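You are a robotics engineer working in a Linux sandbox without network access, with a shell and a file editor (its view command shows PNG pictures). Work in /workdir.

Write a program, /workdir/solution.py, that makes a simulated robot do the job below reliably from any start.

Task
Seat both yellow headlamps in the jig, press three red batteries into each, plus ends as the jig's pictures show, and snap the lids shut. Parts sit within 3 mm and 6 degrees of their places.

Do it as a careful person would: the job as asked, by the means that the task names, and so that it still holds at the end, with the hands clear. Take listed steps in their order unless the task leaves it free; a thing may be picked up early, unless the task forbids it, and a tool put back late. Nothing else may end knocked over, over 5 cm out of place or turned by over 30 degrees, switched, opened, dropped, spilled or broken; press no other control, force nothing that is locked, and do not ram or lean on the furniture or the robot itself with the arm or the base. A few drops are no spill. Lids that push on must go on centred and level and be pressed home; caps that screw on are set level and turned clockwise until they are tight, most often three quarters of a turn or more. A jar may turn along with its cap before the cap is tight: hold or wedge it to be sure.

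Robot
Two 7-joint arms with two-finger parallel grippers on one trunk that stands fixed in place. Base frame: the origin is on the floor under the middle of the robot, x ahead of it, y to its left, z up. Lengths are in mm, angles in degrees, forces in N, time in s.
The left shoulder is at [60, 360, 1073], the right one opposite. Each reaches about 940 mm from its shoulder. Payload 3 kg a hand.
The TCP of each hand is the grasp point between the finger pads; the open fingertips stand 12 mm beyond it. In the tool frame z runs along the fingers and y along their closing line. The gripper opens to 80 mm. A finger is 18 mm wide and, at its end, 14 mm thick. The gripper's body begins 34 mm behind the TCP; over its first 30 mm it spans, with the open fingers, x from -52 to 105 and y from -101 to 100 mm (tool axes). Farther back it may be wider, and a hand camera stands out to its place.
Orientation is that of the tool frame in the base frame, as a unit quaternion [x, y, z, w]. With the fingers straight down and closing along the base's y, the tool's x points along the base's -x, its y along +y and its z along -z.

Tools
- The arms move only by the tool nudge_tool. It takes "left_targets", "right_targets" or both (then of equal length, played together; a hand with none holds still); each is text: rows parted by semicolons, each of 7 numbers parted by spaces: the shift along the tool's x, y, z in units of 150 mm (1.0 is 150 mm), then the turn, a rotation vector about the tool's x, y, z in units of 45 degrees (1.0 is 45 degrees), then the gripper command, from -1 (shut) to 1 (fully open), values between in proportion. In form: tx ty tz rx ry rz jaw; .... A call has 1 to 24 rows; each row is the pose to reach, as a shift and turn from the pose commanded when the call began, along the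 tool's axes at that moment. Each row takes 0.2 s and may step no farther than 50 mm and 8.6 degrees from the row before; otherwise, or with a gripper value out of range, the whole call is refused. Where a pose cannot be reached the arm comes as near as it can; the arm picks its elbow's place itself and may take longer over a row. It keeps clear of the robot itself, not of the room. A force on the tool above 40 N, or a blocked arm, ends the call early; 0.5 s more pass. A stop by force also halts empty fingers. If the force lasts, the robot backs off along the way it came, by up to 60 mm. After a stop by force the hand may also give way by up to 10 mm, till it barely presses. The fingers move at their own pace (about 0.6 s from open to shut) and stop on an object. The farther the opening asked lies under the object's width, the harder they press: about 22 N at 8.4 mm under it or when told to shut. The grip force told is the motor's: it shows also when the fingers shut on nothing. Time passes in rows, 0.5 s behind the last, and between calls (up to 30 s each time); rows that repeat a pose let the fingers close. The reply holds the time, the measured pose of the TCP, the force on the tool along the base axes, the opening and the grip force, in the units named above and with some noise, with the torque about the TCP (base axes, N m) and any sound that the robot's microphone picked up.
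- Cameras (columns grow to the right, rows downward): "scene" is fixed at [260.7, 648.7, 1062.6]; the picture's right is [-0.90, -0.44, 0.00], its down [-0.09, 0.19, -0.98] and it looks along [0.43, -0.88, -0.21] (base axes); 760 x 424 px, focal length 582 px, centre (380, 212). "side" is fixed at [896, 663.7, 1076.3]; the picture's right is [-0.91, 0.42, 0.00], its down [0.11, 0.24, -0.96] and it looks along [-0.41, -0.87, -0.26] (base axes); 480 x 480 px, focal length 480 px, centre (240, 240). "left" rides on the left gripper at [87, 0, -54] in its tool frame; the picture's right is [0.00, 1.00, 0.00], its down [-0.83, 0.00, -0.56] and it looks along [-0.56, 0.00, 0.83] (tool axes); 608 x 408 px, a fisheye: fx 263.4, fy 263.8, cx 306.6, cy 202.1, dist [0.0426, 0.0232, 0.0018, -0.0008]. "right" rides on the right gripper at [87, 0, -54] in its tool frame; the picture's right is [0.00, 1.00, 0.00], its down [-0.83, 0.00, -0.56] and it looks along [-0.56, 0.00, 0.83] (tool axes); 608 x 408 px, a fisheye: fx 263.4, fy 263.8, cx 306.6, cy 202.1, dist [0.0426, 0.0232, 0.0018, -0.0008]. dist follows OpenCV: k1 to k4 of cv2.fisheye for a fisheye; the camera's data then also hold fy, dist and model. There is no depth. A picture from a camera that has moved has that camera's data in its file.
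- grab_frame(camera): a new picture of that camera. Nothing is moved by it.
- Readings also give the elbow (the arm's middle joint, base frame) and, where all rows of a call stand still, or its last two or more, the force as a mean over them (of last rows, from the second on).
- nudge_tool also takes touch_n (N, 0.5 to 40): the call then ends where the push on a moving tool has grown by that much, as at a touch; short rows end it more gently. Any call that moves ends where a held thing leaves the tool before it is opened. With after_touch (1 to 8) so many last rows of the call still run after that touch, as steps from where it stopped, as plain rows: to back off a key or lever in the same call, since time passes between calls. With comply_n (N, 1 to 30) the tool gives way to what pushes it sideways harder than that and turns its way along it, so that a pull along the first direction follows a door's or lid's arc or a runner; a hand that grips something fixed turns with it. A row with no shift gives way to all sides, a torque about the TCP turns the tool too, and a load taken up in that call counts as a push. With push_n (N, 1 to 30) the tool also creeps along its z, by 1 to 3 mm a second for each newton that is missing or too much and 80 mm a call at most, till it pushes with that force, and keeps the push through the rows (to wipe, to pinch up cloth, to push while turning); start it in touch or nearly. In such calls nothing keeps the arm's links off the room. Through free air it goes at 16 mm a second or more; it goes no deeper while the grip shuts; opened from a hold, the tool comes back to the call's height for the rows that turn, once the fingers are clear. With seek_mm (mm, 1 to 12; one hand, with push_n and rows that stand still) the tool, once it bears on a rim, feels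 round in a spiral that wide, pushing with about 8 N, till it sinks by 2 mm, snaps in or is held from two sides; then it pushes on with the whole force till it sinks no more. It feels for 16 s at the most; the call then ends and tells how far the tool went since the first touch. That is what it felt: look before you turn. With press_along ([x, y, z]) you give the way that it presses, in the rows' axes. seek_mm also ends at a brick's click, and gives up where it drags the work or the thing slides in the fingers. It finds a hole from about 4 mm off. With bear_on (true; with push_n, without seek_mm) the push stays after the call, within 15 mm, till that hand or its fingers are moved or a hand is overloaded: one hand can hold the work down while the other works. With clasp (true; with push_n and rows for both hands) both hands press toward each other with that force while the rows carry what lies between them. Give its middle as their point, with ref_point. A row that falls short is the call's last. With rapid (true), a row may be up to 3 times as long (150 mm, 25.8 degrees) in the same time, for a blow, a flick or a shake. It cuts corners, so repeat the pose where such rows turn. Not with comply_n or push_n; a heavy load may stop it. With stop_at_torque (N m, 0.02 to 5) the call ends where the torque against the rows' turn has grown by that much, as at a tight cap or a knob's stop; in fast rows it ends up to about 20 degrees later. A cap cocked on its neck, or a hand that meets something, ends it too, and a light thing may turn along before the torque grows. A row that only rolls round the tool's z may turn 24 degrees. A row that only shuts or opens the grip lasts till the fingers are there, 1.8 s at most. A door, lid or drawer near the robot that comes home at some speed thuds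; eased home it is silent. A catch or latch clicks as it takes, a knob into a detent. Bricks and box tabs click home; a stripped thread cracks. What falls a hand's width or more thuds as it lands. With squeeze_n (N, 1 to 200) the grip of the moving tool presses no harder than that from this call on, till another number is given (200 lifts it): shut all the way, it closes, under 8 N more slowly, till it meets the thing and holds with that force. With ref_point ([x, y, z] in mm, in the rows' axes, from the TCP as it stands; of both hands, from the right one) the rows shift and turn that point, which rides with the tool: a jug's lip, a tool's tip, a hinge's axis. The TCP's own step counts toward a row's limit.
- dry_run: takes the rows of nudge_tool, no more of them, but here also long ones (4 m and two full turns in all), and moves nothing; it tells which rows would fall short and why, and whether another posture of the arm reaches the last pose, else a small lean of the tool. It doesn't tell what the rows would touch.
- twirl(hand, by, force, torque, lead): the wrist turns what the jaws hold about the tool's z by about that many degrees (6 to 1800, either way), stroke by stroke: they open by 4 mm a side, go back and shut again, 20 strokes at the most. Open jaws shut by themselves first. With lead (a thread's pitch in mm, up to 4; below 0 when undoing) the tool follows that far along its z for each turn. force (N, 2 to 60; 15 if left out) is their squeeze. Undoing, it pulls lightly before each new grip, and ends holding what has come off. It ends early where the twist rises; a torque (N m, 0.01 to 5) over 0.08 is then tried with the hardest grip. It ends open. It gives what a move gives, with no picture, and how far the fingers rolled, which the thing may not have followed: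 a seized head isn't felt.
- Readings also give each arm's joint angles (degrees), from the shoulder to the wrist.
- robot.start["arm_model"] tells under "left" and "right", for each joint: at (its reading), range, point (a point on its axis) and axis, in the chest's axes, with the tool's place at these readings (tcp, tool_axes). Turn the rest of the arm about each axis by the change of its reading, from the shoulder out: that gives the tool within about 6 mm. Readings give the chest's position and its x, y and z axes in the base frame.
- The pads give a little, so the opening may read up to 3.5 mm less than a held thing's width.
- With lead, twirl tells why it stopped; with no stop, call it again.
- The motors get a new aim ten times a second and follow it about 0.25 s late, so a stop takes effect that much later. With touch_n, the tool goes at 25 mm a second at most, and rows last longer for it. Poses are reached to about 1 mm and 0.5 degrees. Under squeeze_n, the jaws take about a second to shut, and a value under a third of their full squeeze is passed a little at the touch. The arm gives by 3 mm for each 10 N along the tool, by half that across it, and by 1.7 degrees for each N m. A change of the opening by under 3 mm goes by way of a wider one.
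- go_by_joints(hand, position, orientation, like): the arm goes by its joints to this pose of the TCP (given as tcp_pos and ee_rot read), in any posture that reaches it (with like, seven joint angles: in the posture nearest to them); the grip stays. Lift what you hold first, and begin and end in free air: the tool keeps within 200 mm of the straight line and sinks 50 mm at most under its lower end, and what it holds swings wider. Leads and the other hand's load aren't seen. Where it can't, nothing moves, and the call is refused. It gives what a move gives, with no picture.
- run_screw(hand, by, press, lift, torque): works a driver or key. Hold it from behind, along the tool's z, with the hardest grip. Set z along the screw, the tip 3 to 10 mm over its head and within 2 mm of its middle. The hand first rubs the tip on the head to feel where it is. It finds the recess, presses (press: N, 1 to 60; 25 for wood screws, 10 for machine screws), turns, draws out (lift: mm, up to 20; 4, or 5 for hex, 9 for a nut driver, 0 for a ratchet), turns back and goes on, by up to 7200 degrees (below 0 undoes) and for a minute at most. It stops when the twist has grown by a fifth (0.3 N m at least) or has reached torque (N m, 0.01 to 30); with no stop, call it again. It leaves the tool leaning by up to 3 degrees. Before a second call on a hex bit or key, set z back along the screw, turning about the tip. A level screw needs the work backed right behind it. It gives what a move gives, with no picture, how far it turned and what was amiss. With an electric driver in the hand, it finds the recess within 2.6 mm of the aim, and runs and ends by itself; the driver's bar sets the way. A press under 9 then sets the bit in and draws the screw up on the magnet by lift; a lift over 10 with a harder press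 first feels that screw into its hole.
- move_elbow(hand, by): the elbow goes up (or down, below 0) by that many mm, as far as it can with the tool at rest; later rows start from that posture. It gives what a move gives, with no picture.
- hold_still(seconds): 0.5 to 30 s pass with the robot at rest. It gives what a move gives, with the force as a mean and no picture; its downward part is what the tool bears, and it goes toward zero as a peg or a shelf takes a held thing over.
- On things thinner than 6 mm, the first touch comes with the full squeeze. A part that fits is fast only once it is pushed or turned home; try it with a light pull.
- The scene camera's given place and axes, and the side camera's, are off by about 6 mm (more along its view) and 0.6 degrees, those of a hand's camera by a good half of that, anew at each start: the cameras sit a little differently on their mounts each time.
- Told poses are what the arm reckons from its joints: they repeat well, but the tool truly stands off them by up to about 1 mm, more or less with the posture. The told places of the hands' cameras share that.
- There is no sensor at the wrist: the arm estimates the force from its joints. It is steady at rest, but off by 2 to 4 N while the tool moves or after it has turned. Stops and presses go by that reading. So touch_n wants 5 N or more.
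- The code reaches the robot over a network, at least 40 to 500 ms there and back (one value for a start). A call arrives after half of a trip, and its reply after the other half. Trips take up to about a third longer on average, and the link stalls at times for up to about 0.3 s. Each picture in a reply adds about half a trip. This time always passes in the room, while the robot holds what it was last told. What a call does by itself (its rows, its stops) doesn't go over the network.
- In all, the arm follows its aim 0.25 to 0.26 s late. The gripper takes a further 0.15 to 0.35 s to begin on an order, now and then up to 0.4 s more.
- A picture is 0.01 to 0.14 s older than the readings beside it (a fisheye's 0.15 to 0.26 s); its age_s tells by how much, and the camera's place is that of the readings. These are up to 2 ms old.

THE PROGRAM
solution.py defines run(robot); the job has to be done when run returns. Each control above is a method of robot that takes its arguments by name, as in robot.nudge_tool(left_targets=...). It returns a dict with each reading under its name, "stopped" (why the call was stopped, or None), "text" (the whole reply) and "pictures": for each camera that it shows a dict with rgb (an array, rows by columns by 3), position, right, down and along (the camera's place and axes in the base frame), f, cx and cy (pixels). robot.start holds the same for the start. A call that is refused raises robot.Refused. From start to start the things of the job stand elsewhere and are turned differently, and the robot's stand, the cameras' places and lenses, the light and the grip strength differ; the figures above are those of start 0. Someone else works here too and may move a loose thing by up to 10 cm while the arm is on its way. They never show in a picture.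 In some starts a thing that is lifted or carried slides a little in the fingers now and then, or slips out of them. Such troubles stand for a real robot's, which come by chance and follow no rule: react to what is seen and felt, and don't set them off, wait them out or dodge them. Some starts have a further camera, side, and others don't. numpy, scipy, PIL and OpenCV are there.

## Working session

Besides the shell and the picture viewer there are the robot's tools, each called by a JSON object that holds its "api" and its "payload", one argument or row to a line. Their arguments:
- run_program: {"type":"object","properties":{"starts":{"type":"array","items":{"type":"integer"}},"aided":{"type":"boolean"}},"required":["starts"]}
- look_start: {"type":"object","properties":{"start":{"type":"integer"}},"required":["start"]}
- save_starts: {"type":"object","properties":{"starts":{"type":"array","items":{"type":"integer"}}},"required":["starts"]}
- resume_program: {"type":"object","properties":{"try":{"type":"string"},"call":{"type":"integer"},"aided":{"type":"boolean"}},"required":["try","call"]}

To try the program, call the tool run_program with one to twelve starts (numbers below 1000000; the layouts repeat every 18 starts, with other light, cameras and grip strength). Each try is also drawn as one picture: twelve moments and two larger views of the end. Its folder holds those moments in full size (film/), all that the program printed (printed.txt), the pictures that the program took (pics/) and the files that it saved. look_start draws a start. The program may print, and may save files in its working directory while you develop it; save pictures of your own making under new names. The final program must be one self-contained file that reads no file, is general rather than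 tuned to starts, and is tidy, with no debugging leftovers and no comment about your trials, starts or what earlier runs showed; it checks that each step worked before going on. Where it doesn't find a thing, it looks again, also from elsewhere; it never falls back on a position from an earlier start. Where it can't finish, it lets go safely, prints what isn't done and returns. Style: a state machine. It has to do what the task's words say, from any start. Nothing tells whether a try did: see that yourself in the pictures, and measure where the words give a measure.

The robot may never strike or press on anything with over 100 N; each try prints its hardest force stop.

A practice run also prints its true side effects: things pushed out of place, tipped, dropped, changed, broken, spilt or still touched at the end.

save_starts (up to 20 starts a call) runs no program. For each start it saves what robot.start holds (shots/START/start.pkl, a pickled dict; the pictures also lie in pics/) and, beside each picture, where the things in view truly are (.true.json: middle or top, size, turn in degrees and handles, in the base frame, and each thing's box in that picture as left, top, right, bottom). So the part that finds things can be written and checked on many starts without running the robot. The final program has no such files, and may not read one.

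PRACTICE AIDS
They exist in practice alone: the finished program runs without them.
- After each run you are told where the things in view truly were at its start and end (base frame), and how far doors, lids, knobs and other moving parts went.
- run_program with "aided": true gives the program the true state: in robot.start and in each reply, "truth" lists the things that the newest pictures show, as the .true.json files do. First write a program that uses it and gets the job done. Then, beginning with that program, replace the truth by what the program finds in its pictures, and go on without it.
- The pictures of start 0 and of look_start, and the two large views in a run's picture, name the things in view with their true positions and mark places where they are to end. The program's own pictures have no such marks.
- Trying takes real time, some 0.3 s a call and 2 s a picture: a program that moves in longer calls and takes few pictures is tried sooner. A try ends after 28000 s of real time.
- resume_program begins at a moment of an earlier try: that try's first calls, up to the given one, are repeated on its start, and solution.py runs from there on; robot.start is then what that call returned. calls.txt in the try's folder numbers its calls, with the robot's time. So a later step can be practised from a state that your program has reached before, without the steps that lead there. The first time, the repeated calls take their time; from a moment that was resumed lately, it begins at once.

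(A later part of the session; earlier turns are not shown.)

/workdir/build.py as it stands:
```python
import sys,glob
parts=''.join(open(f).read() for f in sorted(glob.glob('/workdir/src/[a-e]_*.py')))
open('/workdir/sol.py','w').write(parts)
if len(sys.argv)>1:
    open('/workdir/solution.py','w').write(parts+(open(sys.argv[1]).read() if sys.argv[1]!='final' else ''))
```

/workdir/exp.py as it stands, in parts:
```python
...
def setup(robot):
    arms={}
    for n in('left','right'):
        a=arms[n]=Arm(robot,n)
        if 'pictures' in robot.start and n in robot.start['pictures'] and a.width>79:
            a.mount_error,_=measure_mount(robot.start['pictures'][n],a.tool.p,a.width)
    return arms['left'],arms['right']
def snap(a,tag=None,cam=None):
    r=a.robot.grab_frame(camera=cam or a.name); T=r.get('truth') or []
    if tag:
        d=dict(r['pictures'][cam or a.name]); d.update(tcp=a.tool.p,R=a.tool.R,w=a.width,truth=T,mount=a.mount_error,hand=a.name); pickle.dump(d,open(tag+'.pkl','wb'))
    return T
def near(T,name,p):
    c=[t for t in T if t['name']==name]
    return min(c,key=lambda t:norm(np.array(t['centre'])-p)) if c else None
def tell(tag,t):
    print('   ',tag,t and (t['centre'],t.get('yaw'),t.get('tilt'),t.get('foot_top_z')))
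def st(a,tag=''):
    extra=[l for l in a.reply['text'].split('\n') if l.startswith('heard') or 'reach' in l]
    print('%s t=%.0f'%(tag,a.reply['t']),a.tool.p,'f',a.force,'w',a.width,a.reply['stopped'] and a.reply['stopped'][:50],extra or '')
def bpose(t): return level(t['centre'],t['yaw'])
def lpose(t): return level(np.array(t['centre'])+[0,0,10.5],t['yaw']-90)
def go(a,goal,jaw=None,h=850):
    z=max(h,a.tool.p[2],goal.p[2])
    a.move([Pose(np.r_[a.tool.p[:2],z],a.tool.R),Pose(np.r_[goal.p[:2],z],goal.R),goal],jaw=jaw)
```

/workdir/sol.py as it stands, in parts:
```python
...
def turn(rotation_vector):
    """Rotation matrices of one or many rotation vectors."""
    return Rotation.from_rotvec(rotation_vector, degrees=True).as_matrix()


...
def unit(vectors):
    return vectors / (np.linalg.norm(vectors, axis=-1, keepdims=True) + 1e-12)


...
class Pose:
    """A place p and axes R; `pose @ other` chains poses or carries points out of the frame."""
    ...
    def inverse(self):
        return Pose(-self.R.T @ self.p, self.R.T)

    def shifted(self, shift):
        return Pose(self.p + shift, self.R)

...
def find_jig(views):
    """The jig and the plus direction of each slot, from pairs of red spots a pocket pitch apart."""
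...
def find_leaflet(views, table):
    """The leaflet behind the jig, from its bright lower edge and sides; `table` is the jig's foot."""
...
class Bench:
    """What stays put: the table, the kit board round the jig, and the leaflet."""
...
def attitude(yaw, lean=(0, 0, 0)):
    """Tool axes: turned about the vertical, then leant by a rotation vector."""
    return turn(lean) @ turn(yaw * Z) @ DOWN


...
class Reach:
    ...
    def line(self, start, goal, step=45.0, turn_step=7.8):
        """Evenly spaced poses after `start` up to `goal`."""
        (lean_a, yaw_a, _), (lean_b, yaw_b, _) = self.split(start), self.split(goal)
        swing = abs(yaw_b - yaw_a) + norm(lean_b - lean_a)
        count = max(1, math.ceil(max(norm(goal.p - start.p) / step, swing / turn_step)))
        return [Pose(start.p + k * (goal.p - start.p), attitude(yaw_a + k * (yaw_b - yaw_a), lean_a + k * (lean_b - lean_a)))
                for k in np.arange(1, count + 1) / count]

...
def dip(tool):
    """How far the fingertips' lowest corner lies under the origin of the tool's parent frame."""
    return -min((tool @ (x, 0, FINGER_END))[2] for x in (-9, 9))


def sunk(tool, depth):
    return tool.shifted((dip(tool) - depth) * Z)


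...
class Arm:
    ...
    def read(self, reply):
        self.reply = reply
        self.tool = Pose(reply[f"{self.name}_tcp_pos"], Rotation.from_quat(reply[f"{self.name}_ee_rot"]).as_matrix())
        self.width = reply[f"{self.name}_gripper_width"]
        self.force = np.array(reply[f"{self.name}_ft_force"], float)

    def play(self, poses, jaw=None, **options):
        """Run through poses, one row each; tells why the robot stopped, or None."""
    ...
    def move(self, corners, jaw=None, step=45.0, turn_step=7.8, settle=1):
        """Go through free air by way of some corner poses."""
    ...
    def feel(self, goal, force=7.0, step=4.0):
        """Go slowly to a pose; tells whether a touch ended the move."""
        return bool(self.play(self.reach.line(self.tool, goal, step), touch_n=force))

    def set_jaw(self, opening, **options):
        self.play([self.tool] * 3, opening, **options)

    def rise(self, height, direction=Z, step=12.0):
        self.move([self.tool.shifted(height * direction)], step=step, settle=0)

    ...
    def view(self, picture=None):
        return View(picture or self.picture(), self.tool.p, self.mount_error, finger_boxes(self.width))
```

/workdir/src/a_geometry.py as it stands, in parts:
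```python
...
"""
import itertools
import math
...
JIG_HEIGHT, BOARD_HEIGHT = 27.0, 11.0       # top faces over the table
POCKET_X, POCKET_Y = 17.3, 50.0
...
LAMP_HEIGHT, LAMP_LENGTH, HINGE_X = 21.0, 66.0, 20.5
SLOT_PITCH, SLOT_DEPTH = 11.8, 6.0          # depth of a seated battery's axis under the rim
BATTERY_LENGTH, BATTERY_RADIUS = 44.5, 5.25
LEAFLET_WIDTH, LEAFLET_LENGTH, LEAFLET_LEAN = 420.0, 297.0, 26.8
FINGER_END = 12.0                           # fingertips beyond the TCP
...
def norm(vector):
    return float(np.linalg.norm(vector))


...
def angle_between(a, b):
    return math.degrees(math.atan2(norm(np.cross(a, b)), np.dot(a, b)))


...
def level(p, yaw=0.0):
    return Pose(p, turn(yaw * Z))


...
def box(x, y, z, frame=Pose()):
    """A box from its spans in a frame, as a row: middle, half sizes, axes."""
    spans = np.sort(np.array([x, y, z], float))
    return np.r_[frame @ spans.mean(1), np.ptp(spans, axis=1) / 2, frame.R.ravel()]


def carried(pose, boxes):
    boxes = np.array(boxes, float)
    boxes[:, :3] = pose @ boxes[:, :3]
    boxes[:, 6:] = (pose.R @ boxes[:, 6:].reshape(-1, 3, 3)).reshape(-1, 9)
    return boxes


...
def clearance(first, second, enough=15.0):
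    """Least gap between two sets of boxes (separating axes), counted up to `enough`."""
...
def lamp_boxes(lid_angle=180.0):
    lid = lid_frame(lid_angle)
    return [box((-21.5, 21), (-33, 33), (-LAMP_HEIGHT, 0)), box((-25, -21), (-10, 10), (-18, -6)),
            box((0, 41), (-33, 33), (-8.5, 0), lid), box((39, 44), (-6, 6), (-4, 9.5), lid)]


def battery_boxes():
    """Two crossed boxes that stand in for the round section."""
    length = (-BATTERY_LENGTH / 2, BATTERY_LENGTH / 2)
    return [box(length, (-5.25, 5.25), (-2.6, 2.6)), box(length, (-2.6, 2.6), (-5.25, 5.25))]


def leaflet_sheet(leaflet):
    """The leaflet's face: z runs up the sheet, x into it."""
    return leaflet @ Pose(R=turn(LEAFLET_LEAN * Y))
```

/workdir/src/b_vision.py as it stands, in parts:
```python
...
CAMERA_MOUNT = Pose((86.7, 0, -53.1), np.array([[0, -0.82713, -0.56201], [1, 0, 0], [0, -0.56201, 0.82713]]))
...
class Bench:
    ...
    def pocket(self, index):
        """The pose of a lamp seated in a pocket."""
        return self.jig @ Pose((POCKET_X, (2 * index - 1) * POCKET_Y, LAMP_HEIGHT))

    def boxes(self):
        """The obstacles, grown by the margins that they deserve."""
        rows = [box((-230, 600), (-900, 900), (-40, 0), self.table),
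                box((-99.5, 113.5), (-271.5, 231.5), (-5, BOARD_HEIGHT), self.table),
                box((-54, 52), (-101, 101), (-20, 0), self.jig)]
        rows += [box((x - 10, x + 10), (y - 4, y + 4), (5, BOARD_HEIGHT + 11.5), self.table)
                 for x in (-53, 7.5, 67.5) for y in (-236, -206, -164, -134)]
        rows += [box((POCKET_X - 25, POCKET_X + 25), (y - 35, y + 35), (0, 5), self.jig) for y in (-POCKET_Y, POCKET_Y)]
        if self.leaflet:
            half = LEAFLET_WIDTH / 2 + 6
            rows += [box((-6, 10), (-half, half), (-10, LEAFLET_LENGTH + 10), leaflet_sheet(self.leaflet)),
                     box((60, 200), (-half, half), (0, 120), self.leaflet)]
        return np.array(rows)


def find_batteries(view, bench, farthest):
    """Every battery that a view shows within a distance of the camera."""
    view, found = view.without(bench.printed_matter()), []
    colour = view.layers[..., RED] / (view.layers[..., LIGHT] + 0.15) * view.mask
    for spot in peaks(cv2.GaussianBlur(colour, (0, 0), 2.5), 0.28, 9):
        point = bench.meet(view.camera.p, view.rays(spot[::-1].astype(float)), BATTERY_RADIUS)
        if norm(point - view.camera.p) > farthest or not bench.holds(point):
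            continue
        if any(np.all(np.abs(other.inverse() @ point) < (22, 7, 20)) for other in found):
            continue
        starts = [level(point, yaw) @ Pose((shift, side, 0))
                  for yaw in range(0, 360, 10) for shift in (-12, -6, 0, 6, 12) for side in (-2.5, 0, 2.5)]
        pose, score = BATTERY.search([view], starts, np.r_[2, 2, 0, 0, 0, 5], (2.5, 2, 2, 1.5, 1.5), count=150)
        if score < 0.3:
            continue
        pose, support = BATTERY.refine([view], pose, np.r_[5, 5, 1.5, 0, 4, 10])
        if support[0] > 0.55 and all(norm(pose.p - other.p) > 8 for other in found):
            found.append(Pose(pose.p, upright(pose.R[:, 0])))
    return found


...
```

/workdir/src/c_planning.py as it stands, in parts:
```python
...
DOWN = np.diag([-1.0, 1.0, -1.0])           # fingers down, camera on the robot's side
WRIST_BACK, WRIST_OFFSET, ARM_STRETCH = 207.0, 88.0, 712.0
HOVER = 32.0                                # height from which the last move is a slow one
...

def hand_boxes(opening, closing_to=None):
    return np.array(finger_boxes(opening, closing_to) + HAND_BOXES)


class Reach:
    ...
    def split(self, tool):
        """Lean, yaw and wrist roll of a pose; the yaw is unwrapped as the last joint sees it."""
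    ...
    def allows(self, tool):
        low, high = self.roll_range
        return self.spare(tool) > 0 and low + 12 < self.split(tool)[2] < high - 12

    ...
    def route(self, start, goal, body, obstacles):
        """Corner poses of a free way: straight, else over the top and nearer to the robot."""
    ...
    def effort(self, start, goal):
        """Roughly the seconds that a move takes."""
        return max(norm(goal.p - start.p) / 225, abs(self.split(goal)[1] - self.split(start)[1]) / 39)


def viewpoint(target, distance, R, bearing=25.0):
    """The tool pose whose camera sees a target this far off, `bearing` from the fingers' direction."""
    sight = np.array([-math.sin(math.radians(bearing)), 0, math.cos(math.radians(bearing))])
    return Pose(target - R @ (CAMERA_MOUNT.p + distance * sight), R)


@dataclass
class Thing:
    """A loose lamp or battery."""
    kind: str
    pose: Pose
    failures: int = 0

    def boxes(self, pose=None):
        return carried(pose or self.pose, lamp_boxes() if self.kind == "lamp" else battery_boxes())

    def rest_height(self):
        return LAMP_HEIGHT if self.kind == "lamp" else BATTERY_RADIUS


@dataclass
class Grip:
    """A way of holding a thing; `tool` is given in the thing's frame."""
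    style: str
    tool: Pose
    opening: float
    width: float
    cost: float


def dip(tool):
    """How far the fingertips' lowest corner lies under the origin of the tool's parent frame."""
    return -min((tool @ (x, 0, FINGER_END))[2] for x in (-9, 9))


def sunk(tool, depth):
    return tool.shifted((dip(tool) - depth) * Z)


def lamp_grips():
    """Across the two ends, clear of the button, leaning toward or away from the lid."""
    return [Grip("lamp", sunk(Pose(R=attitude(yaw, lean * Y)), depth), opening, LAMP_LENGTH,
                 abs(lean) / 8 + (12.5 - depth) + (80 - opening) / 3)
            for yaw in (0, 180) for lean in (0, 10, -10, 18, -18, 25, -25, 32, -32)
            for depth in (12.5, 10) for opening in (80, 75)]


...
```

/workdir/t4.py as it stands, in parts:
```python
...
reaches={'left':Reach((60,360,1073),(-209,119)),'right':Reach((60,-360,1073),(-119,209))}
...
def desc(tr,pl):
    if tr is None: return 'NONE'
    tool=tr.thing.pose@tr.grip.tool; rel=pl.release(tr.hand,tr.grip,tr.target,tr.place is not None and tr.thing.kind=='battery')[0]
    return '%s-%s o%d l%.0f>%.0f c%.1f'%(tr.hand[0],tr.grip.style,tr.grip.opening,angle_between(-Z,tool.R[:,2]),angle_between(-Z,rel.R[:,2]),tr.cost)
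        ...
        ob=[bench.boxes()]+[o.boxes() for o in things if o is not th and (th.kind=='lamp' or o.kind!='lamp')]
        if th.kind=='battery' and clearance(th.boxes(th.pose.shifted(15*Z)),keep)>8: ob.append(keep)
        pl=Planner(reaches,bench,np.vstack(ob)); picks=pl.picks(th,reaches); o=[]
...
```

```bash
cd /workdir && cat > solution.py <<'E'
import sys; sys.path.insert(0,'/workdir')
from exp import *
def run(robot):
    L,R=setup(robot)
    go(R,Pose((680,-392,830),attitude(0)),jaw=0)
    T=snap(R,'t0'); b=near(T,'lithium battery',[723,-392,745]); tell('before',b)
    for lean,mode,dist in ((0,'ax',25),(0,'side',16),(0,'side',-16),(20,'ax',-25),(20,'side',-12),(20,'cross',25),(0,'diag',20)):
        B=bpose(b); s=1 if B.R[1,0]>0 else -1; ax=B.R[:,0]*s; side=np.cross(ax,Z)
        yaw=math.degrees(math.atan2(side[1],side[0]))
        if mode=='cross': Rm=turn(lean*side)@attitude(yaw+90)
        else: Rm=turn(-lean*ax)@attitude(yaw)
        edge_x=0 if lean==0 else 7*np.sign(Rm[2,0]*-1)
        tool=Pose(B.p+5.25*Z-Rm@(edge_x,0,12),Rm)
        go(R,tool.shifted(5*Z),h=790); R.feel(tool.shifted(-4*Z),5,1)
        d=dict(side=side,diag=unit(side-ax)).get(mode,ax)*dist
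        down=R.tool.shifted(-1.8*Z)
        R.play([down]*2+R.reach.line(down,down.shifted(d),3)); st(R,f'{mode} {lean} {dist}'); R.rise(30)
        T=snap(R); b2=near(T,'lithium battery',B.p); mv=np.array(b2['centre'])-B.p; print('    moved along %.1f side %.1f yaw %.1f'%(mv@ax,mv@side,b2['yaw']-b['yaw'])); b=b2
    # leaning end grips: lift, set down, see whether it stays
    for lean,bx,bz in ((0,0,8.5),(18,3,9.5),(25,5.5,9.5),(32,5.5,9.8),(25,7,9)):
        B=bpose(b); B.p[2]=745.25; s=1 if B.R[1,0]>0 else -1; ax=B.R[:,0]*s; side=np.cross(ax,Z); yaw=math.degrees(math.atan2(side[1],side[0]))
        Rm=turn(-lean*ax)@attitude(yaw); tool=Pose(B.p-Rm@(bx*-np.sign(Rm[2,0]),0,bz),Rm)
        go(R,tool.shifted(20*Z),jaw=57,h=790); t=R.feel(tool,7,3); R.set_jaw(0); st(R,f'grip {lean} {bx} touched {t} dip {dip(tool.shifted(-B.p)):.1f}')
        R.rise(60); R.move([R.tool.shifted((0,60,0)),R.tool]); st(R,'up'); T=snap(R,f'e{lean}_{bx}'); tell('held',near(T,'lithium battery',R.tool.p)); print('    in tool',R.tool.inverse()@near(T,'lithium battery',R.tool.p)['centre'])
        R.move([tool.shifted(10*Z)]); t=R.feel(tool.shifted(.5*Z),7,3); R.set_jaw(54); R.rise(30); robot.hold_still(seconds=2)
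        T=snap(R); b2=near(T,'lithium battery',B.p); print('    set down moved',np.array(b2['centre'])-B.p,b2['yaw']-b['yaw']); b=b2
    # skewed side grips
    for lean,skew,op in ((0,25,32),(20,40,42)):
        B=bpose(b); B.p[2]=745.25; Rm=attitude(90+skew-8)@turn(lean*Y); tool=sunk(Pose(-(Rm@(0,0,12))*[1,1,0],Rm),3.9).shifted(B.p)
        go(R,tool.shifted(20*Z),jaw=op,h=790); t=R.feel(tool,7,3); R.set_jaw(0); st(R,f'side {lean} {skew} touched {t}')
        R.rise(50); T=snap(R,f's{lean}_{skew}'); h=near(T,'lithium battery',R.tool.p); tell('held',h); print('    in tool',R.tool.inverse()@h['centre'],'planned',tool.inverse()@B.p)
        Rb=turn(-skew*Z); back=Pose(B.p+Rb@(tool.p-B.p),Rb@tool.R)
        R.move([back.shifted(10*Z)]); t=R.feel(back.shifted(.5*Z),7,3); R.set_jaw(22); R.rise(30); robot.hold_still(seconds=2)
        T=snap(R); b2=near(T,'lithium battery',B.p); print('    set down moved',np.array(b2['centre'])-B.p,b2['yaw']-b['yaw']); b=b2
E
```

```text
(no output)
```

{"api": "run_program", "payload": {
  "starts": [0],
  "aided": true
}}

```text
start 0: the program ran to its end; ended at 205 s after 119 calls; force stops 1, the hardest at 40 N; side effects: none; picture: runs/010_start0/film.png
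truly, at the start (base frame, mm): winter headlamp middle [568.0, 119.0, 750.0], turned 82.0 degrees; lithium battery middle [723.0, -392.0, 745.0], turned -98.0 degrees; lithium battery middle [568.0, -316.0, 745.0], turned 91.0 degrees; lithium battery middle [814.0, -192.0, 756.0], turned 16.0 degrees; winter headlamp middle [783.0, 120.0, 761.0], turned -159.0 degrees; lithium battery middle [581.0, -92.0, 745.0], turned 155.0 degrees; lithium battery middle [871.0, -311.0, 745.0], turned 83.0 degrees; lithium battery middle [650.0, -260.0, 756.0], turned -170.0 degrees; winter headlamp lid middle [608.0, 113.0, 757.0], turned to 180.0 degrees (shut 0.0, open 180.0); winter headlamp lid middle [768.0, 158.0, 768.0], turned to 180.0 degrees (shut 0.0, open 180.0); battery contact spring middle [576.0, 95.0, 757.0], slid to -0.0 (shut 0.0, open 3.0); headlamp button middle [546.0, 122.0, 749.0], slid to -0.0 (shut 0.0, open 2.0); lamp jig middle [718.0, -80.0, 762.0], turned -90.0 degrees; lamp kit board middle [725.0, -100.0, 751.0], turned -90.0 degrees
truly, at the end (base frame, mm): winter headlamp middle [568.0, 119.0, 750.0], turned 82.0 degrees; lithium battery middle [726.0, -408.0, 745.0], turned -98.0 degrees; lithium battery middle [568.0, -316.0, 745.0], turned 91.0 degrees; lithium battery middle [814.0, -192.0, 756.0], turned 16.0 degrees; winter headlamp middle [783.0, 120.0, 761.0], turned -159.0 degrees; lithium battery middle [581.0, -92.0, 745.0], turned 155.0 degrees; lithium battery middle [871.0, -311.0, 745.0], turned 83.0 degrees; lithium battery middle [650.0, -260.0, 756.0], turned -170.0 degrees; lamp kit board middle [725.0, -100.0, 751.0], turned -90.0 degrees; winter headlamp lid middle [608.0, 113.0, 757.0], turned to 180.0 degrees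 (shut 0.0, open 180.0); winter headlamp lid middle [768.0, 158.0, 768.0], turned to 180.0 degrees (shut 0.0, open 180.0); lamp jig middle [718.0, -80.0, 762.0], turned -90.0 degrees; battery contact spring middle [576.0, 95.0, 757.0], slid to -0.0 (shut 0.0, open 3.0); headlamp button middle [546.0, 122.0, 749.0], slid to -0.0 (shut 0.0, open 2.0); headlamp leaflet middle [952.0, -63.0, 873.0], turned -91.0 degrees
truly, parts that move: winter headlamp lid turns from 0 (shut) to 180 (open) degrees: 180 at the start, 180 to 180 on the way, 180 at the end; winter headlamp lid turns from 0 (shut) to 180 (open) degrees: 180 at the start, 180 to 180 on the way, 180 at the end; battery contact spring slides from 0 (shut) to 3 (open) mm: -0 at the start, -0 to -0 on the way, -0 at the end; headlamp button slides from 0 (shut) to 2 (open) mm: -0 at the start, -0 to -0 on the way, -0 at the end
.0 side 8.1 yaw 0.0
side 0 -16 t=29 [ 719.4 -372.1  761.8] f [-2.9  0.2  6.4] w 0.0 None 
    moved along -0.9 side -6.9 yaw 0.0
ax 20 -25 t=38 [ 727.1 -398.1  764.6] f [0.8 1.5 2.4] w 0.0 None 
    moved along -24.3 side -1.0 yaw 0.0
side 20 -12 t=46 [ 713.9 -396.3  762.9] f [ 1.8 -2.  -1.4] w 0.0 None 
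    moved along 0.3 side -6.1 yaw 0.0
cross 20 25 t=58 [ 720.7 -370.4  764.4] f [-2.3 -3.1  3.9] w 0.0 None 
    moved along 6.1 side 0.3 yaw 0.0
diag 0 20 t=69 [ 730.  -403.9  762.2] f [-1.3 -1.7  0.8] w 0.0 stopped in row 9 (right hand): the force on the to 
    moved along -9.1 side 8.2 yaw 0.0
grip 0 0 touched False dip 3.5 t=77 [ 725.3 -401.3  753.8] f [ 0.4 -0.5  0.5] w 43.9 None 
up t=80 [ 725.1 -401.7  813.9] f [0.7 1.2 0.2] w 43.9 None 
    held ([724.0, -402.0, 805.0], -97.0, 0, [800.0, 810.0])
    in tool [ 1.1 -0.4  8.9]
    set down moved [-1.   0.  -0.2] 0.0
grip 18 3 touched False dip 4.2 t=96 [ 724.  -401.2  754.7] f [-1.2  1.3 -0.1] w 43.9 None 
up t=100 [ 724.  -401.4  814.3] f [-0.4  0.6 -1. ] w 43.9 None 
    held ([724.0, -401.0, 805.0], -97.0, 0, [800.0, 810.0])
    in tool [3.  0.4 8.8]
    set down moved [ 0.   0.  -0.2] 0.0
grip 25 5.5 touched False dip 3.7 t=115 [ 724.8 -401.3  756. ] f [-1.1  0.1 -0.6] w 43.9 None 
up t=118 [ 724.9 -401.6  815.8] f [-1.2 -1.  -1.4] w 43.9 None 
    held ([725.0, -401.0, 805.0], -97.0, 0, [800.0, 810.0])
    in tool [4.6 0.6 9.8]
    set down moved [ 0.  -1.  -0.2] 0.0
grip 32 5.5 touched False dip 3.7 t=134 [ 723.8 -401.8  755.4] f [ 0.4 -0.1  1. ] w 43.9 None 
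up t=137 [ 723.7 -401.5  816.1] f [ 0.   1.  -0.8] w 43.9 None 
    held ([724.0, -402.0, 806.0], -97.0, 0, [801.0, 811.0])
    in tool [ 5.1 -0.5  8.7]
    set down moved [ 0.  -1.  -0.2] 0.0
grip 25 7 touched False dip 3.6 t=152 [ 726.3 -403.5  756.4] f [ 1.3  0.  -0.5] w 43.9 None 
up t=156 [ 726.3 -402.5  816.8] f [-0.4  0.2 -1.7] w 43.9 None 
    held ([724.0, -402.0, 806.0], -96.0, 0, [801.0, 811.0])
    in tool [6.7 0.2 8.8]
    set down moved [ 1.   0.  -0.2] 0.0
side 0 25 touched False t=174 [ 726.1 -403.2  753.7] f [-0.3  1.5 -0.3] w 8.9 None 
    held ([726.0, -404.0, 795.0], -73.0, 6, [789.0, 800.0])
    in tool [ 0.7 -0.3  8.3] planned [0.  0.  8.1]
    set down moved [ 1.  -1.  -0.2] -1.0
side 20 40 touched False t=193 [ 723.8 -400.6  755.7] f [-1.1  1.  -0.1] w 8.9 None 
    held ([728.0, -408.0, 795.0], -58.0, 148, [788.0, 802.0])
    in tool [ 4.1 -0.2 12.6] planned [ 0.3  0.  11.2]
    set down moved [ 0.  -4.  -0.2] 0.0
```

```bash
cd /workdir && python - <<'E'
import re
s=open('src/c_planning.py').read()
i=s.index('@dataclass\nclass Thing')
s=s[:i]+'''@dataclass
class Thing:
    """A loose lamp or battery."""
    kind: str
    pose: Pose
    exact: bool = False                     # measured from close by

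    def boxes(self, pose=None):
        return carried(pose or self.pose, lamp_boxes() if self.kind == "lamp" else battery_boxes())

    def rest_height(self):
        return LAMP_HEIGHT if self.kind == "lamp" else BATTERY_RADIUS


@dataclass
class Grip:
    """A way of holding a thing: the tool in the thing's frame before and after the jaws square it up."""
    style: str
    tool: Pose
    held: Pose
    opening: float
    width: float
    cost: float


def dip(tool):
    """How far the fingertips' lowest corner lies under the origin of the tool's parent frame."""
    return -min((tool @ (x, 0, FINGER_END))[2] for x in (-9, 9))


def sunk(tool, depth):
    return tool.shifted((dip(tool) - depth) * Z)


def both_ways(*values):
    return [0] + [sign * value for value in values for sign in (1, -1)]


def lamp_grips():
    """Across the two ends, clear of the button, leaning toward or away from the lid."""
    grips = []
    for yaw, lean, depth, opening in itertools.product((0, 180), both_ways(10, 18, 25, 32), (12.5, 10, 8.5), (80, 75)):
        tool = Pose(R=attitude(yaw, lean * Y))
        tool = sunk(tool.shifted(-(tool @ (0, 0, 7)) * X), depth + abs(lean) / 32)
        cost = abs(lean) / 8 + (12.5 - depth) + (80 - opening) / 3
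        grips.append(Grip("lamp", tool, tool, opening, LAMP_LENGTH, cost))
    return grips


def end_grips():
    """By the ends, which centres a battery for its slot; any lean about its axis will do."""
    grips = []
    for yaw, lean, across, opening in itertools.product((90, -90), both_ways(10, 18, 25, 32), both_ways(3, 5.5), (57, 52)):
        R = attitude(yaw, lean * X)
        for depth in (8.5, 9.5):
            tool = Pose(-R @ (across, 0, depth), R)
            if dip(tool) < 4.5:
                cost = abs(lean) / 8 + abs(across) / 4 + depth - 8.5 + (57 - opening) / 4
                grips.append(Grip("ends", tool, tool, opening, BATTERY_LENGTH, cost))
                break
    return grips


def side_grips():
    """By the sides, to fetch a battery whose ends are hemmed in; taken askew, it swings into line."""
    grips = []
    for yaw, lean, along, skew, spare in itertools.product((0, 180), both_ways(15, 25, 35), both_ways(7, 13),
                                                           both_ways(20, 38), (14, 8, 4.5)):
        R = attitude(yaw, lean * Y)
        held = sunk(Pose(-(R @ (0, 0, FINGER_END)) * X, R), 3.7 + abs(lean) / 60)
        slant = math.radians(skew)
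        opening = 2 * BATTERY_RADIUS / math.cos(slant) + 18 * abs(math.tan(slant)) + spare
        cost = abs(lean) / 8 + abs(along) / 4 + abs(skew) / 8 + (14 - spare) / 3
        if not (skew and abs(along) > 7):
            grips.append(Grip("sides", level(along * X, skew) @ held, held.shifted(along * X), opening, 2 * BATTERY_RADIUS, cost))
    return grips


GRIPS = {"lamp": sorted(lamp_grips(), key=lambda grip: grip.cost),
         "battery": sorted(end_grips() + side_grips(), key=lambda grip: grip.cost)}


def slot_pose(lamp, slot, plus):
    """The pose of a battery seated in a slot with its plus end toward this sign of the lamp's y."""
    return lamp @ level(((slot - 1) * SLOT_PITCH, 0, -SLOT_DEPTH), 90 * plus)


def release_poses(grip, target, in_slot):
    """Tool poses, with their costs, at which a thing held in this way may be let go over a target."""
    if grip.style != "ends":
        return [] if in_slot else [(target @ grip.held, 0.0)]
    poses, present = [], math.degrees(math.atan2(grip.held.R[1, 2], -grip.held.R[2, 2]))
    for lean in both_ways(8, 14, 20, 25):
        tool = Pose(R=turn((lean - present) * X)) @ grip.held
        if in_slot:
            poses.append((target @ sunk(tool, -SLOT_DEPTH - 0.7).shifted(-0.5 * X), abs(lean) / 8 + dip(tool) / 2))
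        elif dip(tool) < 4.7:
            poses.append((target @ tool, abs(lean) / 8))
    return sorted(poses, key=lambda option: option[1])


def tows(kind):
    """Ways of moving a thing under the shut fingertips: (tool, its stroke, the thing's shift) in the thing's frame."""
    options = []
    if kind == "lamp":
        for length, heading, yaw, lean in itertools.product((20, 35, 50), range(0, 360, 45), range(0, 360, 45), (0, 15, -15)):
            tool, stroke = Pose(R=attitude(yaw) @ turn(lean * Y)), turn(heading * Z) @ (length * X)
            options.append((sunk(tool.shifted(5 * X - tool @ (0, 0, FINGER_END)), 0), stroke, stroke))
        return options
    strokes = [(sign * length * way, sign * length * way * share) for length, way, share
               in ((13, Y, 0.5), (15, X, 1), (30, X, 1), (45, X, 1), (70, X, 1)) for sign in (1, -1)]
    for (stroke, shift), lean, yaw, across in itertools.product(strokes, both_ways(12, 22), (90, -90), both_ways(4)):
        R = attitude(yaw, lean * X)
        touch = -BATTERY_RADIUS * R[:, 2] + R[:, 0] * (R[:, 0] @ Y) * (across + shift[1] / 2)
        options.append((Pose(touch - FINGER_END * R[:, 2], R).shifted(-shift[1] * Y), stroke, shift))
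    return options


@dataclass
class Transfer:
    """One pick and place; `place` is (pocket,) or (pocket, slot), or None for a spot on the bench."""
    hand: str
    thing: Thing
    grip: Grip
    target: Pose
    place: tuple
    cost: float


@dataclass
class Tow:
    """A stroke that draws a thing out of a tight corner."""
    hand: str
    thing: Thing
    tool: Pose
    stroke: np.ndarray


class Planner:
    """Chooses arms, grips and spots among the obstacles as last seen."""

    def __init__(self, reaches, bench, obstacles):
        self.reaches, self.bench = reaches, bench
        self.tight, self.roomy = (obstacles + np.r_[0, 0, 0, margin, margin, np.zeros(10)] for margin in (0.7, 2.5))

    def squeeze(self, hand, tool, up, body):
        """The cost of a straight approach along `up`, or None where it is blocked or out of reach."""
        reach = self.reaches[hand]
        if not reach.allows(tool) or not reach.allows(tool.shifted(HOVER * up)):
            return None
        swept = np.vstack([carried(tool.shifted(rise * up), body) for rise in (0, 10, HOVER)])
        if clearance(swept, self.tight, 1) < 0.2:
            return None
        return 2 * max(0.0, 1 - reach.spare(tool) / 15) + 8 * (clearance(swept, self.roomy, 1) < 0.2)

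    def picks(self, thing, hands, styles=("lamp", "ends", "sides"), most=math.inf):
        """Feasible (cost, hand, grip) for a thing, the cheapest first."""
        options = []
        for hand in hands:
            roomy = 0
            for grip in (grip for grip in GRIPS[thing.kind] if grip.style in styles):
                extra = self.squeeze(hand, thing.pose @ grip.tool, thing.pose.R[:, 2], hand_boxes(grip.opening, grip.width))
                if extra is not None:
                    options.append((grip.cost + extra, hand, grip))
                    roomy += extra < 8
                    if roomy >= most:
                        break
        return sorted(options, key=lambda option: option[0])

    def release(self, hand, grip, target, in_slot):
        """The best feasible (tool, cost) for letting go over a target, or None."""
        for tool, cost in release_poses(grip, target, in_slot):
            extra = self.squeeze(hand, tool, Z, hand_boxes(grip.width + 8, grip.width))
            if extra is not None:
                return tool, cost + extra
        return None

    def direct(self, thing, picks, target, place):
        """The cheapest transfer straight to a target, or None."""
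        best = None
        for cost, hand, grip in picks:
            if best and cost > best.cost:
                break
            release = self.release(hand, grip, target, place is not None and thing.kind == "battery")
            if release and (best is None or cost + release[1] < best.cost):
                best = Transfer(hand, thing, grip, target, place, cost + release[1])
        return best

    def spots(self, thing, keep_free):
        """Level, roomy places on the bench, near the thing and the jig first."""
        bench, taken = self.bench, np.vstack([self.roomy, keep_free])
        half_x, half_y = (24, 54) if thing.kind == "lamp" else (43, 16)
        room = [box((-half_x, half_x), (-half_y, half_y), (3 - thing.rest_height(), 20))]
        points = [(x, bench.table @ (x, y, 0)) for x in range(-145, 61, 15) for y in range(-330, 331, 20)]
        for x, point in sorted(points, key=lambda at: norm(at[1] - thing.pose.p) + 1.5 * norm(at[1] - bench.jig.p)):
            floor = bench.floor(point)
            for yaw in (0,) if x < -100 or thing.kind == "lamp" else (90, 0):
                pose = level(np.r_[point[:2], floor + thing.rest_height()], bench.table.yaw() + yaw)
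                flat = all(bench.floor(pose @ (i * 26, j * min(half_y, 36), 0)) == floor for i in (-1, 1) for j in (-1, 1))
                needed = np.vstack([carried(pose, room), thing.boxes(pose.shifted(2 * Z))])
                if flat and floor < bench.jig.p[2] and clearance(needed, taken, 1) > 0.2:
                    yield pose
                    if thing.kind == "battery":
                        yield pose @ level((0, 0, 0), 180)

    def staged(self, thing, picks, target, place, keep_free):
        """A transfer to a spot from which some arm can take the thing on to its target, or None."""
        best = None
        for rank, spot in enumerate(itertools.islice(self.spots(thing, keep_free), 150 if picks else 0)):
            transfer, there = self.direct(thing, picks, spot, None), Thing(thing.kind, spot)
            onward = transfer and self.direct(there, self.picks(there, self.reaches, ("lamp", "ends"), 12), target, place)
            if onward:
                transfer.cost += onward.cost + rank / 4
                best = transfer if best is None or transfer.cost < best.cost else best
            if best and best.cost < picks[0][0] + 5 + rank / 2:
                break
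        return best

    def tow(self, thing):
        """The shortest tow after which the thing can be gripped with room to spare, or None."""
        body, verdicts = hand_boxes(0), {}
        flat = level(thing.pose.p, thing.pose.yaw())
        for tool, stroke, shift in tows(thing.kind):
            tool, stroke, shift = thing.pose @ tool, flat.R @ stroke, flat.R @ shift
            key = tuple(shift.round())
            if verdicts.get(key) is False:
                continue
            for hand in self.reaches:
                if any(self.squeeze(hand, tool.shifted(k * stroke), Z, body) is None for k in (0, 0.5, 1)):
                    continue
                if key not in verdicts:
                    after = Thing(thing.kind, thing.pose.shifted(shift))
                    way = np.vstack([thing.boxes(thing.pose.shifted(k * shift + 2 * Z)) for k in (0.5, 1)])
                    verdicts[key] = (self.bench.floor(after.pose.p) == self.bench.floor(thing.pose.p)
                                     and (self.bench.table.inverse() @ after.pose.p)[0] > -150
                                     and clearance(way, self.tight, 1) > -0.5
                                     and any(cost - grip.cost < 8 for cost, _, grip in self.picks(after, self.reaches, most=1)))
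                if verdicts[key]:
                    return Tow(hand, thing, tool, stroke)
        return None

    def lookouts(self, hand, start, target, distance, body, unlike=()):
        """Poses from which a hand's camera sees a target, handy ones first and off the sight lines in `unlike`."""
        reach, options = self.reaches[hand], []
        outward = unit((target - reach.shoulder) * (1, 1, 0))
        for yaw, lean, bearing in itertools.product(range(0, 360, 30), (0, 12, 24, 36), (8, 22, 36)):
            tool = viewpoint(target, distance, attitude(yaw, lean * np.cross(outward, Z)), bearing)
            sight = unit(target - tool @ CAMERA_MOUNT.p)
            if reach.allows(tool):
                alike = sum(max(0.0, 40 - angle_between(sight, other)) for other in unlike)
                options.append((reach.effort(start, tool) + abs(angle_between(sight, -Z) - 25) / 8 + alike / 5 + lean / 24, tool))
        options.sort(key=lambda option: option[0])
        return (tool for _, tool in options if clearance(carried(tool, body), self.roomy) > 12)
'''
open('src/c_planning.py','w').write(s)
s=open('src/b_vision.py').read()
i=s.index('    def boxes(self):'); j=s.index('def find_batteries')
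s=s[:i]+'''    def boxes(self):
        """Table, board, jig, the battery cradles on the board, the pocket rims and the leaflet."""
        rows = [box((-230, 600), (-900, 900), (-40, 0), self.table),
                box((-98, 112), (-270, 230), (-5, BOARD_HEIGHT), self.table),
                box((-53, 51), (-100, 100), (-20, 0), self.jig)]
        rows += [box((x - 9, x + 9), (y - 3, y + 3), (5, BOARD_HEIGHT + 11.5), self.table)
                 for x in (-53, 7.5, 67.5) for y in (-236, -206, -164, -134)]
        rows += [box((POCKET_X - 25, POCKET_X + 25), (y - 35, y + 35), (0, 5), self.jig) for y in (-POCKET_Y, POCKET_Y)]
        if self.leaflet:
            half = LEAFLET_WIDTH / 2
            rows += [box((0, 10), (-half, half), (-10, LEAFLET_LENGTH + 10), leaflet_sheet(self.leaflet)),
                     box((60, 200), (-half, half), (0, 120), self.leaflet)]
        return np.array(rows)


'''+s[j:]
open('src/b_vision.py','w').write(s)
s=open('src/c_planning.py').read()
s=s.replace('def hand_boxes(','@functools.lru_cache(maxsize=256)\ndef hand_boxes(')
open('src/c_planning.py','w').write(s)
s=open('src/a_geometry.py').read()
s=s.replace('import itertools','import functools\nimport itertools')
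open('src/a_geometry.py','w').write(s)
s=open('t4.py').read()
i=s.index("        if th.kind=='battery' and clearance")
s=s[:i]+'''        pl=Planner(reaches,bench,np.vstack(ob)); o=[]; t1=time.time()
        if th.kind=='battery':
            pk=Planner(reaches,bench,np.vstack(ob+[keep]))
            if any(c-g.cost<8 for c,_,g in pk.picks(th,reaches,most=1)) or not any(c-g.cost<8 for c,_,g in pl.picks(th,reaches,most=1)): pl=pk
            else: o.append('FIRST')
        picks=pl.picks(th,reaches,most=40)
        if not any(c-g.cost<8 for c,_,g in picks):
            tw=pl.tow(th); o.append('TIGHT%d '%len(picks)+('tow %s %s l%.0f'%(tw.hand,tw.stroke[:2],angle_between(-Z,tw.tool.R[:,2])) if tw else 'NO TOW'))
        for k in(0,1):
            tg,place=(bench.pocket(k),(k,)) if th.kind=='lamp' else (slot_pose(bench.pocket(k),2,1),(k,2))
            tr=pl.direct(th,pl.picks(th,reaches,('lamp','ends')),tg,place)
            if tr: o.append(desc(tr,pl))
            else: tr=pl.staged(th,picks,tg,place,keep); o.append('STAGE '+desc(tr,pl)+(str(tr.target.p[:2]-bench.jig.p[:2]) if tr else ''))
        if len(o)>2 or any('NONE' in x for x in o) or min(float(x.split(' c')[1].split('[')[0]) for x in o)>10: print('   ',th.kind,th.pose.p-bench.jig.p*[1,1,0],'%.0f'%th.pose.yaw(),len(picks),o,'%.1fs'%(time.time()-t1))
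'''
open('t4.py','w').write(s)
E
python build.py; time python t4.py
```

```text
{'lamp': 108, 'battery': 790}
0 [718. -80.]
    battery [   5. -312.  745.] -98 48 ['r-ends o52 l0>0 c11.8', 'r-ends o52 l0>0 c11.8'] 0.2s
    battery [-137.  -12.  745.] 155 83 ['r-ends o52 l0>0 c12.4', 'r-ends o52 l0>0 c12.4'] 0.2s
1 [718. 120.]
    battery [ 81.  66. 756.] 120 62 ['FIRST', 'l-ends o57 l0>0 c2.5', 'l-ends o57 l0>0 c2.5'] 0.5s
    battery [ 99.  -3. 756.] 147 40 ['FIRST', 'l-ends o52 l32>0 c17.1', 'l-ends o52 l32>0 c17.1'] 0.3s
2 [768. -30.]
    battery [ -12. -230.  756.] -105 7 ['TIGHT7 tow right [-13.   3.] l0', 'STAGE r-sides o15 l0>0 c17.5[ -25. -170.]', 'STAGE r-sides o31 l0>0 c18.8[ -25. -190.]'] 1.2s
    battery [ 146. -245.  745.] -92 0 ['TIGHT0 NO TOW', 'STAGE NONE', 'STAGE NONE'] 0.2s
    battery [ 89.  29. 756.] -93 0 ['TIGHT0 NO TOW', 'STAGE NONE', 'STAGE NONE'] 0.1s
3 [718.  20.]
4 [718.  20.]
5 [718.  20.]
    battery [ -16. -282.  745.] 5 0 ['TIGHT0 tow right [15.  1.] l0', 'STAGE NONE', 'STAGE NONE'] 1.7s
    battery [ -74. -292.  745.] 1 0 ['TIGHT0 tow right [  0. -13.] l0', 'STAGE NONE', 'STAGE NONE'] 1.9s
    battery [100. -39. 756.] -166 80 ['FIRST', 'STAGE l-sides o24 l25>25 c8.0[ 35. 130.]', 'STAGE l-sides o24 l25>25 c6.9[ 35. 130.]'] 0.5s
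6 [717.  20.]
7 [718. -80.]
    battery [ -81. -114.  756.] -61 101 ['r-ends o57 l0>0 c11.1', 'r-ends o57 l0>0 c11.1'] 0.3s
8 [718. -30.]
9 [818.  70.]
    battery [-150. -246.  745.] -67 80 ['l-ends o57 l18>20 c13.3', 'l-ends o57 l18>8 c10.3'] 0.3s
10 [717.  70.]
11 [767. -30.]
    battery [ 112. -112.  756.] -105 8 ['STAGE r-sides o31 l25>25 c14.6[-40. 130.]', 'STAGE r-sides o31 l25>25 c12.5[-40. 130.]'] 0.4s
    battery [  26. -125.  756.] 178 26 ['r-ends o57 l0>0 c12.5', 'r-ends o57 l0>14 c14.5'] 0.4s
12 [718.  20.]
    battery [ 97.  62. 756.] 54 58 ['FIRST', 'l-ends o57 l10>0 c4.6', 'l-ends o57 l10>0 c3.5'] 0.3s
    battery [-115.  -89.  745.] -56 54 ['STAGE l-sides o31 l0>0 c11.4[-145.  -70.]', 'STAGE l-sides o31 l0>0 c11.4[-145.  -70.]'] 1.6s
13 [718.  70.]
14 [768.  70.]
    battery [ 133. -251.  745.] 136 3 ['STAGE r-sides o41 l25>25 c16.0[ -25. -190.]', 'STAGE r-sides o41 l25>25 c17.6[ -25. -190.]'] 0.3s
    battery [  22. -254.  756.] 17 45 ['STAGE r-sides o31 l0>0 c10.5[ -25. -190.]', 'STAGE r-sides o31 l0>0 c12.1[ -25. -190.]'] 1.0s
    battery [ 75. -88. 756.] 105 0 ['TIGHT0 NO TOW', 'STAGE NONE', 'STAGE NONE'] 0.3s
15 [718. -80.]
    lamp [ 78. 218. 772.] -77 0 ['TIGHT0 tow left [-17.  11.] l0', 'STAGE NONE', 'STAGE NONE'] 0.2s
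16 [718.  20.]
    battery [-115. -165.  745.] 110 0 ['TIGHT0 tow left [-12.  -4.] l0', 'STAGE NONE', 'STAGE NONE'] 2.1s
17 [718.  20.]
    battery [ 122. -267.  745.] 60 0 ['TIGHT0 NO TOW', 'STAGE NONE', 'STAGE NONE'] 0.7s
    battery [ 93.  78. 756.] 78 29 ['FIRST', 'l-ends o57 l10>0 c4.6', 'l-ends o57 l10>0 c3.5'] 0.7s
real	1m6.223s
user	1m6.144s
sys	0m0.112s
```

```bash
cd /workdir && python - <<'E'
s=open('src/c_planning.py').read()
i=s.index("    strokes = [(sign * length * way"); j=s.index("@dataclass\nclass Transfer")
s=s[:i]+'''    shifts = [sign * shift for shift in (7 * Y, 15 * X, 30 * X, 45 * X, 70 * X) for sign in (1, -1)]
    for shift, lean, across, yaw in itertools.product(shifts, both_ways(12, 22, 30, 36), (0, 1, -1), (90, -90, 0, 180)):
        play = (6 if yaw % 180 else 11) - abs(shift[1]) / 2
        if yaw % 180 or not lean:
            R, face = attitude(yaw, lean * X), turn(lean * X) @ Y
            tip = -BATTERY_RADIUS * R[:, 2] + face * (across * play - shift[1] / 2)
            options.append((Pose(tip - FINGER_END * R[:, 2], R), shift + shift[1] * face, shift))
    return options


'''+s[j:]
s=s.replace("both_ways(10, 18, 25, 32), both_ways(3, 5.5), (57, 52))","both_ways(10, 18, 25, 31, 35, 40), both_ways(3, 5.5, 6.7), (57, 52))")
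s=s.replace("207.0, 88.0, 712.0","207.0, 88.0, 715.0").replace("2 * max(0.0, 1 - reach.spare(tool) / 15)","3 * max(0.0, 1 - reach.spare(tool) / 15)")
s=s.replace("tool, stroke, shift = thing.pose @ tool, flat.R @ stroke, flat.R @ shift","tool, stroke, shift = thing.pose @ tool, flat.R @ stroke, flat.R @ shift")
open('src/c_planning.py','w').write(s)
s=open('t4.py').read()
s=s.replace("or not any(c-g.cost<8 for c,_,g in pl.picks(th,reaches,most=1))","or (th.pose.p-bench.jig.p)[0]<30 or abs((th.pose.p-bench.jig.p)[1])>190")
open('t4.py','w').write(s)
E
python build.py; python t4.py 0 2 5 11 14 16 17
cat > solution.py <<'E'
import sys; sys.path.insert(0,'/workdir')
from exp import *
def run(robot):
    L,R=setup(robot); arms=dict(left=L,right=R); T=robot.start['truth']
    views=[a.view(robot.start['pictures'][a.name]) for a in(L,R)]
    jig,pol=find_jig(views); bench=Bench(jig); bench.leaflet=find_leaflet(views,bench.table)
    pickle.dump(dict(T=T,jig=(jig.p,jig.R),leaf=(bench.leaflet.p,bench.leaflet.R)),open('world.pkl','wb'))
    lamps=[t for t in T if t['name']=='winter headlamp']; bats=[t for t in T if t['name']=='lithium battery']
    ob=np.vstack([bench.boxes()]+[[box((-62,62),(-62,62),(-10,28),Pose(t['centre']))] for t in lamps])
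    pl=Planner({n:a.reach for n,a in arms.items()},bench,ob)
    def visit(a,target,dist,n,tag):
        seen=[]
        for k in range(n):
            for tool in pl.lookouts(a.name,a.tool,target,dist,a.body(),seen):
                way=a.reach.route(a.tool,tool,a.body(),pl.roomy)
                if way: break
            else: print('no lookout',tag); return
            a.move(way,settle=2); snap(a,f'{tag}_{k}'); seen.append(unit(target-a.tool@CAMERA_MOUNT.p))
    R.move([Pose((450,-420,1020),attitude(0))])
    for i,t in enumerate(lamps):
        visit(L,lpose(t)@(20,0,0),185,4,f'lamp{i}')
    visit(L,jig@(-20,0,0),170,1,'jigL')
    L.move([Pose((450,420,1020),attitude(0))])
    visit(R,jig@(-20,0,0),170,1,'jigR')
    for i,t in enumerate(sorted(bats,key=lambda t:t['centre'][1])[:2]):
        visit(R,np.array(t['centre']),140,2,f'bat{i}')
E
```

```text
{'lamp': 108, 'battery': 862}
0 [718. -80.]
    battery [   5. -312.  745.] -98 50 ['r-ends o52 l0>0 c11.8', 'r-ends o52 l0>0 c11.8'] 0.4s
    battery [-137.  -12.  745.] 155 86 ['r-ends o52 l0>0 c12.4', 'r-ends o52 l0>0 c12.4'] 0.5s
2 [768. -30.]
    battery [ -12. -230.  756.] -105 7 ['TIGHT7 tow right [-13.   4.] l12', 'STAGE r-sides o15 l0>0 c17.3[ -25. -170.]', 'STAGE r-sides o31 l0>0 c18.6[ -25. -190.]'] 1.3s
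    battery [ 146. -245.  745.] -92 0 ['TIGHT0 NO TOW', 'STAGE NONE', 'STAGE NONE'] 0.6s
    battery [ 89.  29. 756.] -93 4 ['FIRST', 'l-ends o57 l35>20 c18.3', 'l-ends o57 l35>8 c12.6'] 0.1s
5 [718.  20.]
    battery [ -16. -282.  745.] 5 0 ['TIGHT0 tow right [15.  1.] l0', 'STAGE NONE', 'STAGE NONE'] 1.6s
    battery [ -74. -292.  745.] 1 0 ['TIGHT0 tow right [  0. -14.] l0', 'STAGE NONE', 'STAGE NONE'] 1.6s
    battery [100. -39. 756.] -166 80 ['FIRST', 'STAGE l-sides o24 l25>25 c8.2[ 35. 130.]', 'STAGE l-sides o24 l25>25 c7.1[ 35. 130.]'] 0.6s
11 [767. -30.]
    battery [ 112. -112.  756.] -105 10 ['STAGE r-sides o31 l25>25 c14.9[-40. 130.]', 'STAGE r-sides o31 l25>25 c12.4[-40. 130.]'] 0.5s
    battery [  26. -125.  756.] 178 32 ['r-ends o57 l0>0 c12.6', 'r-ends o57 l0>14 c14.5'] 0.5s
14 [768.  70.]
    battery [ 133. -251.  745.] 136 6 ['STAGE r-sides o41 l25>25 c16.1[ -25. -190.]', 'STAGE r-sides o41 l25>25 c17.6[ -25. -190.]'] 0.5s
    battery [  22. -254.  756.] 17 47 ['r-ends o52 l0>14 c16.3', 'STAGE r-sides o31 l0>0 c11.8[ -25. -190.]'] 0.8s
    battery [ 75. -88. 756.] 105 12 ['FIRST', 'r-ends o57 l25>14 c11.7', 'STAGE r-ends o57 l25>0 c10.6[ -25. -150.]'] 0.2s
16 [718.  20.]
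    battery [-115. -165.  745.] 110 4 ['TIGHT4 tow left [-13.  -5.] l0', 'l-ends o52 l0>0 c12.7', 'l-ends o52 l0>0 c12.7'] 1.7s
17 [718.  20.]
    battery [ 122. -267.  745.] 60 0 ['TIGHT0 NO TOW', 'STAGE NONE', 'STAGE NONE'] 1.1s
    battery [ 93.  78. 756.] 78 48 ['FIRST', 'l-ends o57 l10>0 c4.6', 'l-ends o57 l10>0 c3.5'] 0.9s
```

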